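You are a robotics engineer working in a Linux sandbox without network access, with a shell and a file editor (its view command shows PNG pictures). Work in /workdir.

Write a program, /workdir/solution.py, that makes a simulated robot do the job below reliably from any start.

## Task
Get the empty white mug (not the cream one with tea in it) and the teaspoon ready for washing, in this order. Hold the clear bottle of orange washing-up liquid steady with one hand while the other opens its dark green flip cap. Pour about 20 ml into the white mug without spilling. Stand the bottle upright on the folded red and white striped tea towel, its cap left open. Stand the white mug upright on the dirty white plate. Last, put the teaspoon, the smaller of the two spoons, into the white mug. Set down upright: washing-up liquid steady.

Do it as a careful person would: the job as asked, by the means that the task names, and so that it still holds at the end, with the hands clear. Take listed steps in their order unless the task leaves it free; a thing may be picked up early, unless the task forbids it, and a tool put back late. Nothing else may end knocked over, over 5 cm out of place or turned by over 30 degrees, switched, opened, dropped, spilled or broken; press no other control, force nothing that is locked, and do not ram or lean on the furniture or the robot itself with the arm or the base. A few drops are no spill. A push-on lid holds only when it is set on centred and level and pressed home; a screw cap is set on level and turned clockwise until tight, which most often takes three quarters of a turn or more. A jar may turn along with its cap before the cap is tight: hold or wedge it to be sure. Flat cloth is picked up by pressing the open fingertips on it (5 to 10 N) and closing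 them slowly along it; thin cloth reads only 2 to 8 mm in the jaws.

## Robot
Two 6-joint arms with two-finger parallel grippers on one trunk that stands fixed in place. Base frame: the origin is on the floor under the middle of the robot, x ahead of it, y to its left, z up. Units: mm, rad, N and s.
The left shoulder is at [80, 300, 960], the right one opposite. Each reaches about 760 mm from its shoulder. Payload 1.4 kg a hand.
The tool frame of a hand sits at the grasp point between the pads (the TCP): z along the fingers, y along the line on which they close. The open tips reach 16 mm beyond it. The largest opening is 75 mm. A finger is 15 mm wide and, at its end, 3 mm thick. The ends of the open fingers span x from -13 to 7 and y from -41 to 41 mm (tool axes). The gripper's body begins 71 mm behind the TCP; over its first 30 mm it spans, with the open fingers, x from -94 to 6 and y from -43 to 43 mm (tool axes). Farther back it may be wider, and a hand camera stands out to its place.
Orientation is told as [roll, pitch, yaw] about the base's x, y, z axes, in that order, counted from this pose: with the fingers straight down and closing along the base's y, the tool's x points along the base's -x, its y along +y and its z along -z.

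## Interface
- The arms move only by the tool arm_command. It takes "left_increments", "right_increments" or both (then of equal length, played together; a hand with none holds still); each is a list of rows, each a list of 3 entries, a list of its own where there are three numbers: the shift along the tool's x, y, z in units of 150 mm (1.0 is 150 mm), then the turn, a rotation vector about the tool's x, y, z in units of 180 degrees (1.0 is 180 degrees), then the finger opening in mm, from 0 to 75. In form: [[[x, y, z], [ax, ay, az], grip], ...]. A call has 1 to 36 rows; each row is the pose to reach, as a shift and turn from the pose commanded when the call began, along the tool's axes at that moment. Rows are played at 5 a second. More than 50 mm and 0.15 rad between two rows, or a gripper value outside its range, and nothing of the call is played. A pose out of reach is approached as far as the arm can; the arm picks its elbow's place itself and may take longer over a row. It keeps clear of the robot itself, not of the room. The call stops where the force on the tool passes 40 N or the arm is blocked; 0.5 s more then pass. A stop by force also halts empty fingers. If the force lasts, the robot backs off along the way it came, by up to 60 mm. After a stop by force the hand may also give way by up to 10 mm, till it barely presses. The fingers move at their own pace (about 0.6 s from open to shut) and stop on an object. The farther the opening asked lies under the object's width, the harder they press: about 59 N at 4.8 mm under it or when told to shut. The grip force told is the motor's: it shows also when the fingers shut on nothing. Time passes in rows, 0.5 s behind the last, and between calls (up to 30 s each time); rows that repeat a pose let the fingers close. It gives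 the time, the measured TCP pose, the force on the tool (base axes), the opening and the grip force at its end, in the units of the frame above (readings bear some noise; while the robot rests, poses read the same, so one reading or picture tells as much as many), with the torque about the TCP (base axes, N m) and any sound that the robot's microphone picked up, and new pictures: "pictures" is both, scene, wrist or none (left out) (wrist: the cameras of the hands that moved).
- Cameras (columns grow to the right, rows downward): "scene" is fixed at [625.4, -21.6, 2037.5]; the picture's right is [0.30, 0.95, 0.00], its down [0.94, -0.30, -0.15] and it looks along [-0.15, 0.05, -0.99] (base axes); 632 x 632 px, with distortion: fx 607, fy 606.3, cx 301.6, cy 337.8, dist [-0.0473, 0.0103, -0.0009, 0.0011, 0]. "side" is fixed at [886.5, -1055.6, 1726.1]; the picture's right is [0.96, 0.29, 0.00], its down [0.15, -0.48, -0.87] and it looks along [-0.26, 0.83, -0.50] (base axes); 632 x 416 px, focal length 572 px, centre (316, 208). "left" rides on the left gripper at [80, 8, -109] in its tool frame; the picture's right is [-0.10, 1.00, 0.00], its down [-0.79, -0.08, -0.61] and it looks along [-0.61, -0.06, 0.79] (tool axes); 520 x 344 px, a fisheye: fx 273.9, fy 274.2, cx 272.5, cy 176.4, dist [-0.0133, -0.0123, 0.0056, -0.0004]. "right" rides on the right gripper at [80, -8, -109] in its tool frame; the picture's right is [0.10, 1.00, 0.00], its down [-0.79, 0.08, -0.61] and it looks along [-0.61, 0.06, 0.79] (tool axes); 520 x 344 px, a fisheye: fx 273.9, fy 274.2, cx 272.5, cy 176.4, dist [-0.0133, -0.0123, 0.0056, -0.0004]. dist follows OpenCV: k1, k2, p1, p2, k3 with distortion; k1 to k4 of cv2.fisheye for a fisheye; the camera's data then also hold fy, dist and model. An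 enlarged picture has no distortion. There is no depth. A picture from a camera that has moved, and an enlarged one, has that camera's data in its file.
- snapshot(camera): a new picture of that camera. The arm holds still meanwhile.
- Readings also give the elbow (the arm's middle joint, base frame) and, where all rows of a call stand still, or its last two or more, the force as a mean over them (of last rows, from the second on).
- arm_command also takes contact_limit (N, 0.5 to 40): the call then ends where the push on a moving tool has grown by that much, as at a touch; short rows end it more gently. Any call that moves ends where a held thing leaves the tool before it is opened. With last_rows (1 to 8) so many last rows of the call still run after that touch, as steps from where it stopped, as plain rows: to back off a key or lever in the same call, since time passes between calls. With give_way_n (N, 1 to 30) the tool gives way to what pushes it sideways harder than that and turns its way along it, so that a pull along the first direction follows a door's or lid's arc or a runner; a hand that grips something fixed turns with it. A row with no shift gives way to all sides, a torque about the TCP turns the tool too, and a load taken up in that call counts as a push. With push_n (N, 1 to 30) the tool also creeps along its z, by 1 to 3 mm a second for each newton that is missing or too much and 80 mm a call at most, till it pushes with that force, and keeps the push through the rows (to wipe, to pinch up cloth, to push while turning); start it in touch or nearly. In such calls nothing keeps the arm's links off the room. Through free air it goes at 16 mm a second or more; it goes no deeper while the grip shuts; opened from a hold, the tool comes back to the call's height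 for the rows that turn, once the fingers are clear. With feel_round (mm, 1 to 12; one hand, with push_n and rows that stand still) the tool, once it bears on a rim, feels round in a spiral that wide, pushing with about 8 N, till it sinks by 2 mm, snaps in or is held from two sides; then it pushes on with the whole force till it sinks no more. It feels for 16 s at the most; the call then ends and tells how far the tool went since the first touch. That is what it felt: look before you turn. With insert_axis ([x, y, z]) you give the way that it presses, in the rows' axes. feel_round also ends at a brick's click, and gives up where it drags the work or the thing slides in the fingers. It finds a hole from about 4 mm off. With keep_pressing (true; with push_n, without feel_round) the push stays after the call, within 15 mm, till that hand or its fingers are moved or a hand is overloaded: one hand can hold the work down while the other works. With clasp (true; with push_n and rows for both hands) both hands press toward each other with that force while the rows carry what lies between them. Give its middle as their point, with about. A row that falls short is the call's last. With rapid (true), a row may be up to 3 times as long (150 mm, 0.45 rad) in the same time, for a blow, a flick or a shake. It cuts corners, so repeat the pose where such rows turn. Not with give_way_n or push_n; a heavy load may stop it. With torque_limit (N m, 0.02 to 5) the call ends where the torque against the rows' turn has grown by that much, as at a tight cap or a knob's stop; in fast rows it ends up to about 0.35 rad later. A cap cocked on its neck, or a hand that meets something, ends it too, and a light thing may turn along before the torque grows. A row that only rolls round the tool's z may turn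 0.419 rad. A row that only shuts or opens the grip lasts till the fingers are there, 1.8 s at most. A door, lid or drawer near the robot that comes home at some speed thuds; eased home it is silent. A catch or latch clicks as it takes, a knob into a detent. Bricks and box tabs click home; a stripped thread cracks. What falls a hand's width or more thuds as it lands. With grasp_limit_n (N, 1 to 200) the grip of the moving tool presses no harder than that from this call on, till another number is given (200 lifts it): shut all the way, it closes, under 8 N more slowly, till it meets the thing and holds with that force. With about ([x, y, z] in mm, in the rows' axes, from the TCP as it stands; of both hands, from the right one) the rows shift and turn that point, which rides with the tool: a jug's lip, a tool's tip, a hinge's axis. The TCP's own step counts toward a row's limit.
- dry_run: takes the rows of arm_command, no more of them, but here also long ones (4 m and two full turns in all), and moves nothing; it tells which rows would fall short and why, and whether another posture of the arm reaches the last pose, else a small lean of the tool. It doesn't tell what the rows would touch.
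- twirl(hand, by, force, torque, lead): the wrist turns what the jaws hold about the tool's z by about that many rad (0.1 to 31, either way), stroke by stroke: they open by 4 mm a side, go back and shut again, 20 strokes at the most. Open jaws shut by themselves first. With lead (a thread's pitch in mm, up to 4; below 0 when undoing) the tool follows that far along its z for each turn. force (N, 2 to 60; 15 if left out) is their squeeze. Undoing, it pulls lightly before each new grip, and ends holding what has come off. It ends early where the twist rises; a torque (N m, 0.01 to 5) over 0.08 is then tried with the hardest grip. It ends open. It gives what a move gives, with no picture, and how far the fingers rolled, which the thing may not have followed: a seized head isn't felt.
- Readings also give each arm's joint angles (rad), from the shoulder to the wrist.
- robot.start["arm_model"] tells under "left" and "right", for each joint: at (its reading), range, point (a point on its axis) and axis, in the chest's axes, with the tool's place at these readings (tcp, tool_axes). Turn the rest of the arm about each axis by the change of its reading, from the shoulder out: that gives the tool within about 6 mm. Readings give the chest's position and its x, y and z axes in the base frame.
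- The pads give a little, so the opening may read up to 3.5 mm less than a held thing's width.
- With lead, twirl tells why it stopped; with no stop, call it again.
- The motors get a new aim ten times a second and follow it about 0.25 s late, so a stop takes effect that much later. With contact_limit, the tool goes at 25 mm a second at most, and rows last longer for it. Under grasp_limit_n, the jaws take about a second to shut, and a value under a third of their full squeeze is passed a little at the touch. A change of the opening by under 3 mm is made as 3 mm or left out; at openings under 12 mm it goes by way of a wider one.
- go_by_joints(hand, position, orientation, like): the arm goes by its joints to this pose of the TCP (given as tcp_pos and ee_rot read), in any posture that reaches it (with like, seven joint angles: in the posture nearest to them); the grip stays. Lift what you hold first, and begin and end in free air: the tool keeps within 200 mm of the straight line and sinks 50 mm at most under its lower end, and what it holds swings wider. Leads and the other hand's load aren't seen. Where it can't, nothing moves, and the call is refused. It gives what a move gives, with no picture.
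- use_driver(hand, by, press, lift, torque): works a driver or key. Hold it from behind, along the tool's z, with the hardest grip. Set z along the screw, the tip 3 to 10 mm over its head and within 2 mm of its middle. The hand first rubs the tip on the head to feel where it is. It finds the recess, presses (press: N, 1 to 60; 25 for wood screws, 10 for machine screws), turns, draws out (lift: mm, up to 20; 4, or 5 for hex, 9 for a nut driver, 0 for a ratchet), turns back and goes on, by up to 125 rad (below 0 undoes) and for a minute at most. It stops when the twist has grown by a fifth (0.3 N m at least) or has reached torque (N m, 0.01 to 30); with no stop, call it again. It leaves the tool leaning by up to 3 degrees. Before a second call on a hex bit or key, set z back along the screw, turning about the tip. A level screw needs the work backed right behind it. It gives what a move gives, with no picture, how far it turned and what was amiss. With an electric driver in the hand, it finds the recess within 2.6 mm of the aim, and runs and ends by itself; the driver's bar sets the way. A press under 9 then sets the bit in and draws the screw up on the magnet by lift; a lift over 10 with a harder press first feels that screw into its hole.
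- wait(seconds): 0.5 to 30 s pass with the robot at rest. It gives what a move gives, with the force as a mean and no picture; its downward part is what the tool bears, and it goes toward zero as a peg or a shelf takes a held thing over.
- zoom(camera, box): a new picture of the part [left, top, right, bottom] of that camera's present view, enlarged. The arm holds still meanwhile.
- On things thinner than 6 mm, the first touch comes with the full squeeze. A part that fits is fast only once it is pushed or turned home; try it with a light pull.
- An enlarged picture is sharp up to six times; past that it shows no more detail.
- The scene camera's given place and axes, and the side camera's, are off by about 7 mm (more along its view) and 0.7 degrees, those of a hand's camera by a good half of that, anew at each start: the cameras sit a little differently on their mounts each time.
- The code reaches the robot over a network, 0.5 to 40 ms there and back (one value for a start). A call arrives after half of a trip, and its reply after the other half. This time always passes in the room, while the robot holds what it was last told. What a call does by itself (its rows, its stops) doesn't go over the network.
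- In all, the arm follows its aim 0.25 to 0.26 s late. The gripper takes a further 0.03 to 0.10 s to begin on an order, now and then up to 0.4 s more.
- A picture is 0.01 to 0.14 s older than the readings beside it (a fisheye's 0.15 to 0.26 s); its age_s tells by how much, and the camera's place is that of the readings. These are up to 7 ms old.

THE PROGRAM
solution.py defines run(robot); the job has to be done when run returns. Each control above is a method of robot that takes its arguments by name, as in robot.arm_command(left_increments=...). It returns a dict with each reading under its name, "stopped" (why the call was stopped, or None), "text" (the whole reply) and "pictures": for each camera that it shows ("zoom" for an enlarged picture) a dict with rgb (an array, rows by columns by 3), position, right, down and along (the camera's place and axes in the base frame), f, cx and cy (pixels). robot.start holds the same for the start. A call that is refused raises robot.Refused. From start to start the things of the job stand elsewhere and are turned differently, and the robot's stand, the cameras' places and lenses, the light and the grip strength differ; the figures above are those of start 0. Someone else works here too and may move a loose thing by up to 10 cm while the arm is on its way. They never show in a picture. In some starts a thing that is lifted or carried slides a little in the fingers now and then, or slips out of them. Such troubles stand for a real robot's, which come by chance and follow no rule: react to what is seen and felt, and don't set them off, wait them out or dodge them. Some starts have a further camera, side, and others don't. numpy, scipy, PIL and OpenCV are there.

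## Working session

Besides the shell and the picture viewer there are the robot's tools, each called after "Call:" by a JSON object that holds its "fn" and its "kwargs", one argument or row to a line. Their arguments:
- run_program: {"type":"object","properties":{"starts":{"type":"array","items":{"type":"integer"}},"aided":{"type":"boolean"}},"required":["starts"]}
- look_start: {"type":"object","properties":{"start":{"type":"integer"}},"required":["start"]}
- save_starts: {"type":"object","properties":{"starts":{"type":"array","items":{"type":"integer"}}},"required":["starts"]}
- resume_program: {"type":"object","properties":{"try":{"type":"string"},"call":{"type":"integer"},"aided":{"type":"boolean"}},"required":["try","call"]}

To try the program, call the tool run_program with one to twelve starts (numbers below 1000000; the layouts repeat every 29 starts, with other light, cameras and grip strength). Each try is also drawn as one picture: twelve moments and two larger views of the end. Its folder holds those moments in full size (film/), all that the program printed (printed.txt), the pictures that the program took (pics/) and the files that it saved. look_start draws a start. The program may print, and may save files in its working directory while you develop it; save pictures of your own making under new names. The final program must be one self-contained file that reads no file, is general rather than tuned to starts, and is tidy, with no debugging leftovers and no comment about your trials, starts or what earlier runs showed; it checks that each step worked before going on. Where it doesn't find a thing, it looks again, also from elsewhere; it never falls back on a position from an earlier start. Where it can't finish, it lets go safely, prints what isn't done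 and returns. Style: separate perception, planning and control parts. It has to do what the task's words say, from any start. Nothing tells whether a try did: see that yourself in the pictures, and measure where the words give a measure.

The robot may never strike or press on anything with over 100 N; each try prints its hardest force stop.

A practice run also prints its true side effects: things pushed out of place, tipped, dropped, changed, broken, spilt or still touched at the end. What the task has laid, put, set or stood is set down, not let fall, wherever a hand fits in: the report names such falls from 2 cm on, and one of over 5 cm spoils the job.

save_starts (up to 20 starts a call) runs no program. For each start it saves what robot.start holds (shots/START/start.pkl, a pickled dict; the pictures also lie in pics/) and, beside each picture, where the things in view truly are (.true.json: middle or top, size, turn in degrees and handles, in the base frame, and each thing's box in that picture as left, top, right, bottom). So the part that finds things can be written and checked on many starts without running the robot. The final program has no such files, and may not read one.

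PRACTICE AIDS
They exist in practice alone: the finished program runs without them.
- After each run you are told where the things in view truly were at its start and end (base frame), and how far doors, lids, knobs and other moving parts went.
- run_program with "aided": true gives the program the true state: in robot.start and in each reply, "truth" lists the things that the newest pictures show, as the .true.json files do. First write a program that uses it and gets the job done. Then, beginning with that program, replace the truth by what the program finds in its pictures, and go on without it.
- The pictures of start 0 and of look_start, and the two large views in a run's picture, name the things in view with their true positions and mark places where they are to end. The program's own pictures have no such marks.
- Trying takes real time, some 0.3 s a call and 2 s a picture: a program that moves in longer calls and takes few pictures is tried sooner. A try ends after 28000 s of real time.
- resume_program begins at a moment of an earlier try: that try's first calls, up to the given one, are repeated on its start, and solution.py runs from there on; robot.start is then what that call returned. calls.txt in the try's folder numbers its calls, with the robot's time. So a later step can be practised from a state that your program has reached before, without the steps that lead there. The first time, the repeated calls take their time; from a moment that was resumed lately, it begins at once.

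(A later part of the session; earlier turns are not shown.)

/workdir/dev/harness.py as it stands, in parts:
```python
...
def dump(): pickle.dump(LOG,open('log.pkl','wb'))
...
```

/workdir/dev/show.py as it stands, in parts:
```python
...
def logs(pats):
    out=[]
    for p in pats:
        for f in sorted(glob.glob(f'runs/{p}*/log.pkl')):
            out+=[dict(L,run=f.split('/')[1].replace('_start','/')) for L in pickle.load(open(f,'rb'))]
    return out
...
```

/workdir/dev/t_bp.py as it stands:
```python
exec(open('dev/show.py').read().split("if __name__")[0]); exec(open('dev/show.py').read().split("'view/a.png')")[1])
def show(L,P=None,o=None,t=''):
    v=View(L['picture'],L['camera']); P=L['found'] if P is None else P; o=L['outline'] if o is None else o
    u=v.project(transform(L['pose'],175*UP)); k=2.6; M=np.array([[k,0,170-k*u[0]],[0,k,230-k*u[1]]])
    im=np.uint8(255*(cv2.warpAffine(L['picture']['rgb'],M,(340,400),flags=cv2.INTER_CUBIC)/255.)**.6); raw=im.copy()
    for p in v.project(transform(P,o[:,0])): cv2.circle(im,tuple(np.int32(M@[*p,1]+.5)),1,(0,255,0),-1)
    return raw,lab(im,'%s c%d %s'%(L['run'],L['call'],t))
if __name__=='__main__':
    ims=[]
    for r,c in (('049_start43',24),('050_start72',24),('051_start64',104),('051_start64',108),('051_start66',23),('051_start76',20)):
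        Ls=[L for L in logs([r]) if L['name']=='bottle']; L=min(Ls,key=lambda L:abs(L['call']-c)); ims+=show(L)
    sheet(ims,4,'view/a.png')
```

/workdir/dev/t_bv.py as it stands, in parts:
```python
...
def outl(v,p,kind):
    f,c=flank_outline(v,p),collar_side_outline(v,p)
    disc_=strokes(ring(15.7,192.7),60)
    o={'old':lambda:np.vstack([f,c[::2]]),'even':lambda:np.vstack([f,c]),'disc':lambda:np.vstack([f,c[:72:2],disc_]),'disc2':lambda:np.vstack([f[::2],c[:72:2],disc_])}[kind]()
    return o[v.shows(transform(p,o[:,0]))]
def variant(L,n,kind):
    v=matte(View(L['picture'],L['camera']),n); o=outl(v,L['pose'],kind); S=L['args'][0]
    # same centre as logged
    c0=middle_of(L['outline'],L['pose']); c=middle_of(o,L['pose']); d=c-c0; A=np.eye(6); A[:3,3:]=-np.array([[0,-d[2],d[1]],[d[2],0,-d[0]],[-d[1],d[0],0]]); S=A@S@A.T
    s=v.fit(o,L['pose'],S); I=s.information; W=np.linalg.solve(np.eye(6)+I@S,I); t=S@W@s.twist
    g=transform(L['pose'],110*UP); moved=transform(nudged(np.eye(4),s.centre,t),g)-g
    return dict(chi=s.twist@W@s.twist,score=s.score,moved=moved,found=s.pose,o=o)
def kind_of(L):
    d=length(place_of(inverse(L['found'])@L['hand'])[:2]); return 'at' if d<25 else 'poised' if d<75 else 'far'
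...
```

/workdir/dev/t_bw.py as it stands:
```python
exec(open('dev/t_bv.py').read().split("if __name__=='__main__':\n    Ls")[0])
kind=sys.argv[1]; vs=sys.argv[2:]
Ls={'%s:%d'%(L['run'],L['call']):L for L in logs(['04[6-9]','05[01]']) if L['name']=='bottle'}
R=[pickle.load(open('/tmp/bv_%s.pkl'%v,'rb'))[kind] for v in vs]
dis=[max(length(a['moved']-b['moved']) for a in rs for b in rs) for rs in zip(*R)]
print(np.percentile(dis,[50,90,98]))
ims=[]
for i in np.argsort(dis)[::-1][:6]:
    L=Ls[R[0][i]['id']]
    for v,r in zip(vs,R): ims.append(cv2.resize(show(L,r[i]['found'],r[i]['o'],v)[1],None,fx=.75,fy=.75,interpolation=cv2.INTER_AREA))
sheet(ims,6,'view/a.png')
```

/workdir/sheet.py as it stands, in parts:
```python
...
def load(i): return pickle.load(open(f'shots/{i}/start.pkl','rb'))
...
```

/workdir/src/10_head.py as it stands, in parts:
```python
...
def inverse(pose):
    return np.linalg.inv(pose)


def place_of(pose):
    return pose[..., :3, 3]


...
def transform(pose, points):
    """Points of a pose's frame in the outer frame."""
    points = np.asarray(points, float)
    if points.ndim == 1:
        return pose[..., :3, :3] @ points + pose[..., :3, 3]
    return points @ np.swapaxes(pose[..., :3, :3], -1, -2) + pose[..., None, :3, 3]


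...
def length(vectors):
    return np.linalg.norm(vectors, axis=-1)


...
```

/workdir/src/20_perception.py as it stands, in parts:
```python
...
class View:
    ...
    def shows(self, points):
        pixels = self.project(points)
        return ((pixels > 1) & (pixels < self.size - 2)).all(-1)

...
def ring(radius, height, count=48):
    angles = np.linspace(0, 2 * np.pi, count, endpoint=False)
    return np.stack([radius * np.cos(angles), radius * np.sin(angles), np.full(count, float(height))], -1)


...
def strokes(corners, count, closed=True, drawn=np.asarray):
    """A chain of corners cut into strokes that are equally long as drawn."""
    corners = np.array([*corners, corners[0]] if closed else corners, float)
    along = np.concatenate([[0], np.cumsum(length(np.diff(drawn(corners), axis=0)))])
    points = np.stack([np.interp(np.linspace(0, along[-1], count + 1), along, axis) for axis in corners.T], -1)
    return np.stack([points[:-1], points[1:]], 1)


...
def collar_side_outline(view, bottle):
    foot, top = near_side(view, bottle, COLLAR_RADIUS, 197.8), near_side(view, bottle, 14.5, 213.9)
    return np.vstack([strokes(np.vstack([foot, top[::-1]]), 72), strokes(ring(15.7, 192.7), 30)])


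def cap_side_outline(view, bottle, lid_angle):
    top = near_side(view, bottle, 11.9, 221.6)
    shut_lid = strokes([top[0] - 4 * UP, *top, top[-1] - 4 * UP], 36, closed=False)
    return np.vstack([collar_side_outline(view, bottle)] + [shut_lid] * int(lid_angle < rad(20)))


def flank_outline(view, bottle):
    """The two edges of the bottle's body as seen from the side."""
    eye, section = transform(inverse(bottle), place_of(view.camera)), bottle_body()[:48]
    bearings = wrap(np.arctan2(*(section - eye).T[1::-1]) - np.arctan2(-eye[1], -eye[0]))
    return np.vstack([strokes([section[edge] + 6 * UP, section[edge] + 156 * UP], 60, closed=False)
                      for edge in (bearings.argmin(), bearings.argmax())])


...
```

```bash
cd /workdir && export PYTHONPATH=$PYTHONPATH:.:dev && python - <<'E'
s=open('dev/t_bv.py').read()
s=s.replace("'even':lambda","'new':lambda:np.vstack([f,c[:72:2],strokes(ring(17,189.5),60)]),'neww':lambda:np.vstack([f,c[:72:2],strokes(ring(17,189.5),36)]),'even':lambda")
open('dev/t_bv.py','w').write(s)
E
(python dev/t_bv.py "0,'new'" "5,'new'" > /tmp/a.txt 2>&1 & python dev/t_bv.py "0,'neww'" "5,'neww'" > /tmp/b.txt 2>&1; wait); cat /tmp/a.txt /tmp/b.txt; python dev/t_bw.py poised 0_old 0_new 5_new
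```

```text
(0, 'new') far 139 chi [ 2.6  7.1 12.3] moved [ 6.1 10.4 15.5] score [23.9 30.5 38.1] [('046/9:410', 16), ('049/35:21', 13), ('051/66:21', 12)]
(0, 'new') poised 67 chi [ 1.4  8.3 13.8] moved [ 4.2  7.7 11.4] score [35.1 51.5 58.7] [('050/75:24', 14), ('049/43:24', 14), ('048/1:24', 14)]
(0, 'new') at 67 chi [1.  3.3 4.6] moved [3.2 7.3 8.7] score [39.3 54.2 61.1] [('050/36:303', 10), ('051/104:29', 5), ('048/12:149', 4)]
(5, 'new') far 139 chi [ 2.8  7.6 15.9] moved [ 6.8 10.9 17.6] score [22.  27.  38.3] [('046/8:21', 20), ('046/9:410', 19), ('051/66:21', 18)]
(5, 'new') poised 67 chi [ 1.5  7.1 13.4] moved [ 4.3  7.6 10.9] score [30.9 47.3 54.3] [('048/1:24', 14), ('050/75:24', 14), ('049/43:24', 13)]
(5, 'new') at 67 chi [1.2 3.  4.3] moved [3.3 5.4 8.3] score [39.7 48.8 58.3] [('050/36:303', 10), ('051/104:29', 4), ('051/73:33', 4)]
(0, 'neww') far 139 chi [2.3 6.3 9.6] moved [ 5.8 10.  13.3] score [26.1 32.7 41. ] [('049/35:21', 13), ('051/66:21', 12), ('050/48:60', 10)]
(0, 'neww') poised 67 chi [ 1.5  8.  13.6] moved [ 4.2  7.8 11.6] score [37.5 51.  59.5] [('049/43:24', 26), ('050/75:24', 14), ('050/72:24', 13)]
(0, 'neww') at 67 chi [1.  2.6 4.3] moved [3.1 6.4 8.2] score [44.9 54.7 60.8] [('050/36:303', 11), ('051/104:29', 4), ('050/72:29', 4)]
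(5, 'neww') far 139 chi [ 2.7  7.4 11.1] moved [ 6.3 10.4 12.2] score [25.6 29.5 40.2] [('051/67:94', 16), ('050/48:60', 13), ('048/10:94', 12)]
(5, 'neww') poised 67 chi [ 1.6  5.5 13.4] moved [ 4.3  7.3 11. ] score [36.8 44.8 55. ] [('050/36:298', 14), ('048/1:24', 14), ('049/43:24', 13)]
(5, 'neww') at 67 chi [1.2 3.  4.1] moved [3.1 5.5 8.3] score [43.9 48.5 58.4] [('050/36:303', 11), ('051/73:33', 4), ('050/36:365', 4)]
[ 2.8  6.  11.5]
```

View /workdir/view/a.png

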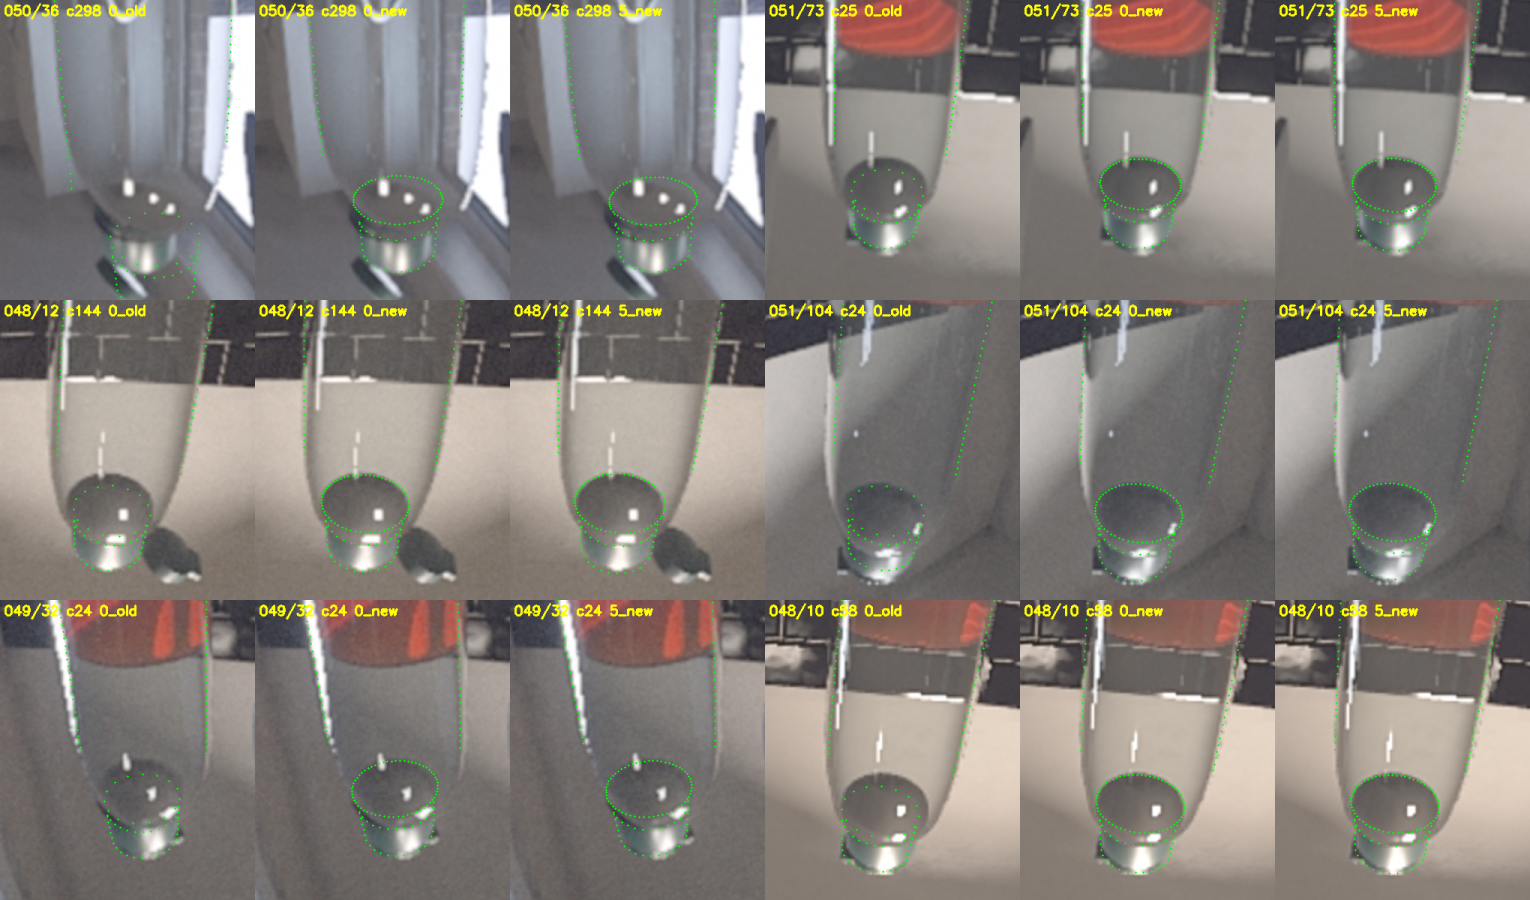

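```bash
cd /workdir && export PYTHONPATH=$PYTHONPATH:.:dev && cat > dev/t_by.py <<'E'
exec(open('dev/t_bv.py').read().split("if __name__=='__main__':\n    Ls")[0])
Ls={'%s:%d'%(L['run'],L['call']):L for L in logs(['04[6-9]','05[01]']) if L['name']=='bottle'}
for kind in ('far','poised','at'):
  R=[pickle.load(open('/tmp/bv_%s.pkl'%v,'rb'))[kind] for v in ('0_old','0_new','0_neww')]
  z=np.array([transform(inverse(Ls[r['id']]['pose']),place_of(Ls[r['id']]['camera']))[2] for r in R[0]])
  for lo,hi in ((0,60),(60,100),(100,150),(150,190),(190,250),(250,600)):
    m=(z>lo)&(z<=hi)
    if m.any(): print(kind,lo,hi,m.sum(),*['%.3f min %.2f chi %s |'%(np.mean([x['score'] for x,k in zip(r,m) if k]),min(x['score'] for x,k in zip(r,m) if k),np.percentile([x['chi'] for x,k in zip(r,m) if k],[50,90,100])) for r in R])
E
python dev/t_by.py; python dev/t_bw.py far 0_old 0_new 0_neww
```

```text
far 100 150 26 0.509 min 0.40 chi [2.1 4.6 5.6] | 0.415 min 0.32 chi [1.9 4.3 7.1] | 0.454 min 0.34 chi [2.  4.4 7.2] |
far 150 190 113 0.463 min 0.31 chi [ 2.5  6.4 14.9] | 0.389 min 0.24 chi [ 2.7  7.6 15.7] | 0.412 min 0.26 chi [ 2.4  6.3 12.8] |
poised 0 60 60 0.577 min 0.41 chi [ 1.3  6.6 27.3] | 0.582 min 0.45 chi [ 1.2  5.7 14.2] | 0.591 min 0.43 chi [ 1.4  5.8 25.9] |
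poised 60 100 7 0.554 min 0.45 chi [ 3.2 16.6 20.9] | 0.549 min 0.35 chi [ 2.3 12.  13.6] | 0.559 min 0.37 chi [ 2.1 11.9 12.8] |
at 0 60 57 0.597 min 0.52 chi [1.4 3.  6.5] | 0.609 min 0.53 chi [0.9 3.  4.7] | 0.606 min 0.53 chi [0.9 2.6 4.3] |
at 60 100 10 0.571 min 0.50 chi [2.2 5.9 7.5] | 0.573 min 0.39 chi [ 1.4  4.9 10.4] | 0.576 min 0.45 chi [ 1.4  3.1 11.1] |
[ 2.6  9.2 15.2]
```

View /workdir/view/a.png

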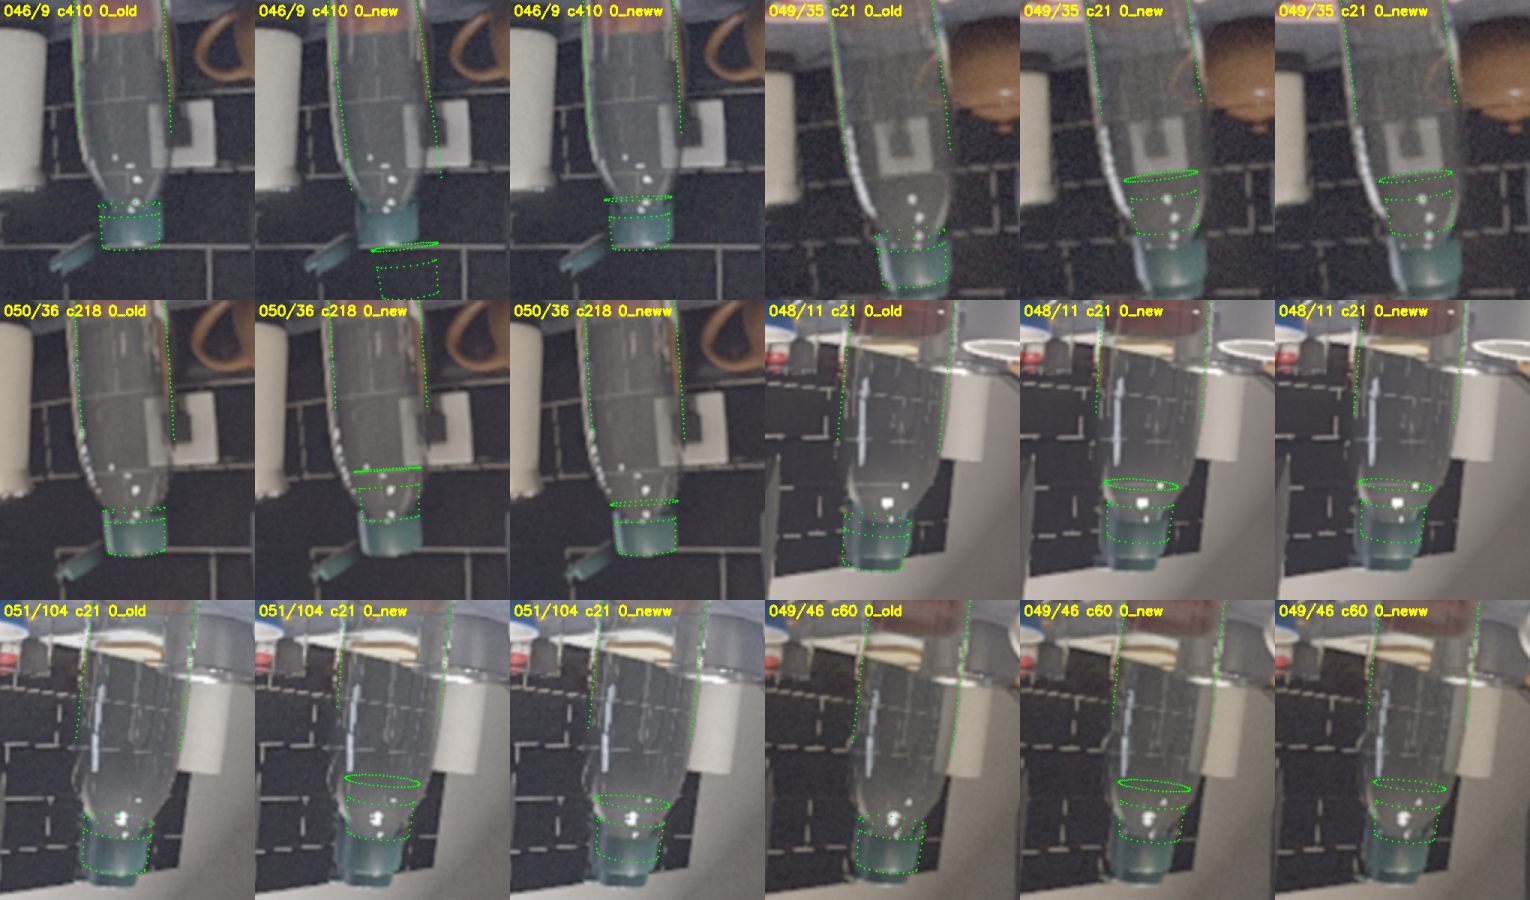

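```bash
cd /workdir && export PYTHONPATH=$PYTHONPATH:.:dev && cat > dev/t_bz.py <<'E'
exec(open('dev/t_bv.py').read().split("if __name__=='__main__':\n    Ls")[0])
Ls=[L for L in logs(['04[6-9]','05[01]']) if L['name']=='bottle' and L['score']>.3 and kind_of(L)=='far']
def outl(v,p,kind):
    f=flank_outline(v,p); c=cap_side_outline(v,p,outl.lid); co=collar_side_outline(v,p)
    o={'old':lambda:[f,co[::2]],'lid':lambda:[f,c[::2]],'lidfull':lambda:[f,c],'noring':lambda:[f,c[:72],c[102:]],'noring2':lambda:[f,c[:72:2],c[102::2]]}[kind](); o=np.vstack(o)
    return o[v.shows(transform(p,o[:,0]))]
for kind in sys.argv[1:]:
    R=[]
    for L in Ls: outl.lid=L['lid']; R.append(dict(variant(L,0,kind),k=L['lid']<.3,id='%s:%d'%(L['run'],L['call'])))
    print(kind,*['shut=%s score %.3f min %.2f chi %s moved %s|'%(k,np.mean([x['score'] for x in R if x['k']==k]),np.min([x['score'] for x in R if x['k']==k]),np.percentile([x['chi'] for x in R if x['k']==k],[50,90,100]),np.percentile([length(x['moved']) for x in R if x['k']==k],[50,90,100])) for k in (True,False)],flush=True)
    pickle.dump({'far':R},open('/tmp/bv_f_%s.pkl'%kind,'wb'))
E
(python dev/t_bz.py old lid noring2 > /tmp/a.txt 2>&1 & python dev/t_bz.py lidfull noring > /tmp/b.txt 2>&1; wait); cat /tmp/a.txt /tmp/b.txt; python dev/t_bw.py far f_old f_lid f_lidfull
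```

```text
old shut=True score 0.476 min 0.31 chi [2.4 5.9 9.9] moved [ 5.8  9.5 16.8]| shut=False score 0.450 min 0.32 chi [ 2.5  6.  14.9] moved [ 4.8  7.8 11.7]|
lid shut=True score 0.483 min 0.33 chi [2.2 4.9 9.9] moved [ 5.6  9.  16.9]| shut=False score 0.450 min 0.32 chi [ 2.5  6.  14.9] moved [ 4.8  7.8 11.7]|
noring2 shut=True score 0.516 min 0.34 chi [ 2.3  5.7 10. ] moved [ 5.7  9.4 16.9]| shut=False score 0.495 min 0.33 chi [ 2.6  7.4 17.8] moved [ 5.1  9.1 16.7]|
lidfull shut=True score 0.455 min 0.33 chi [2.1 4.8 9.4] moved [ 5.5  8.7 16.7]| shut=False score 0.413 min 0.27 chi [ 2.2  6.9 15.7] moved [ 4.1  8.2 25.3]|
noring shut=True score 0.497 min 0.34 chi [2.2 5.1 9.7] moved [ 5.6  8.8 16.6]| shut=False score 0.473 min 0.33 chi [ 2.3  5.7 16.2] moved [ 4.1  8.  11.1]|
[ 0.9  6.6 10. ]
```

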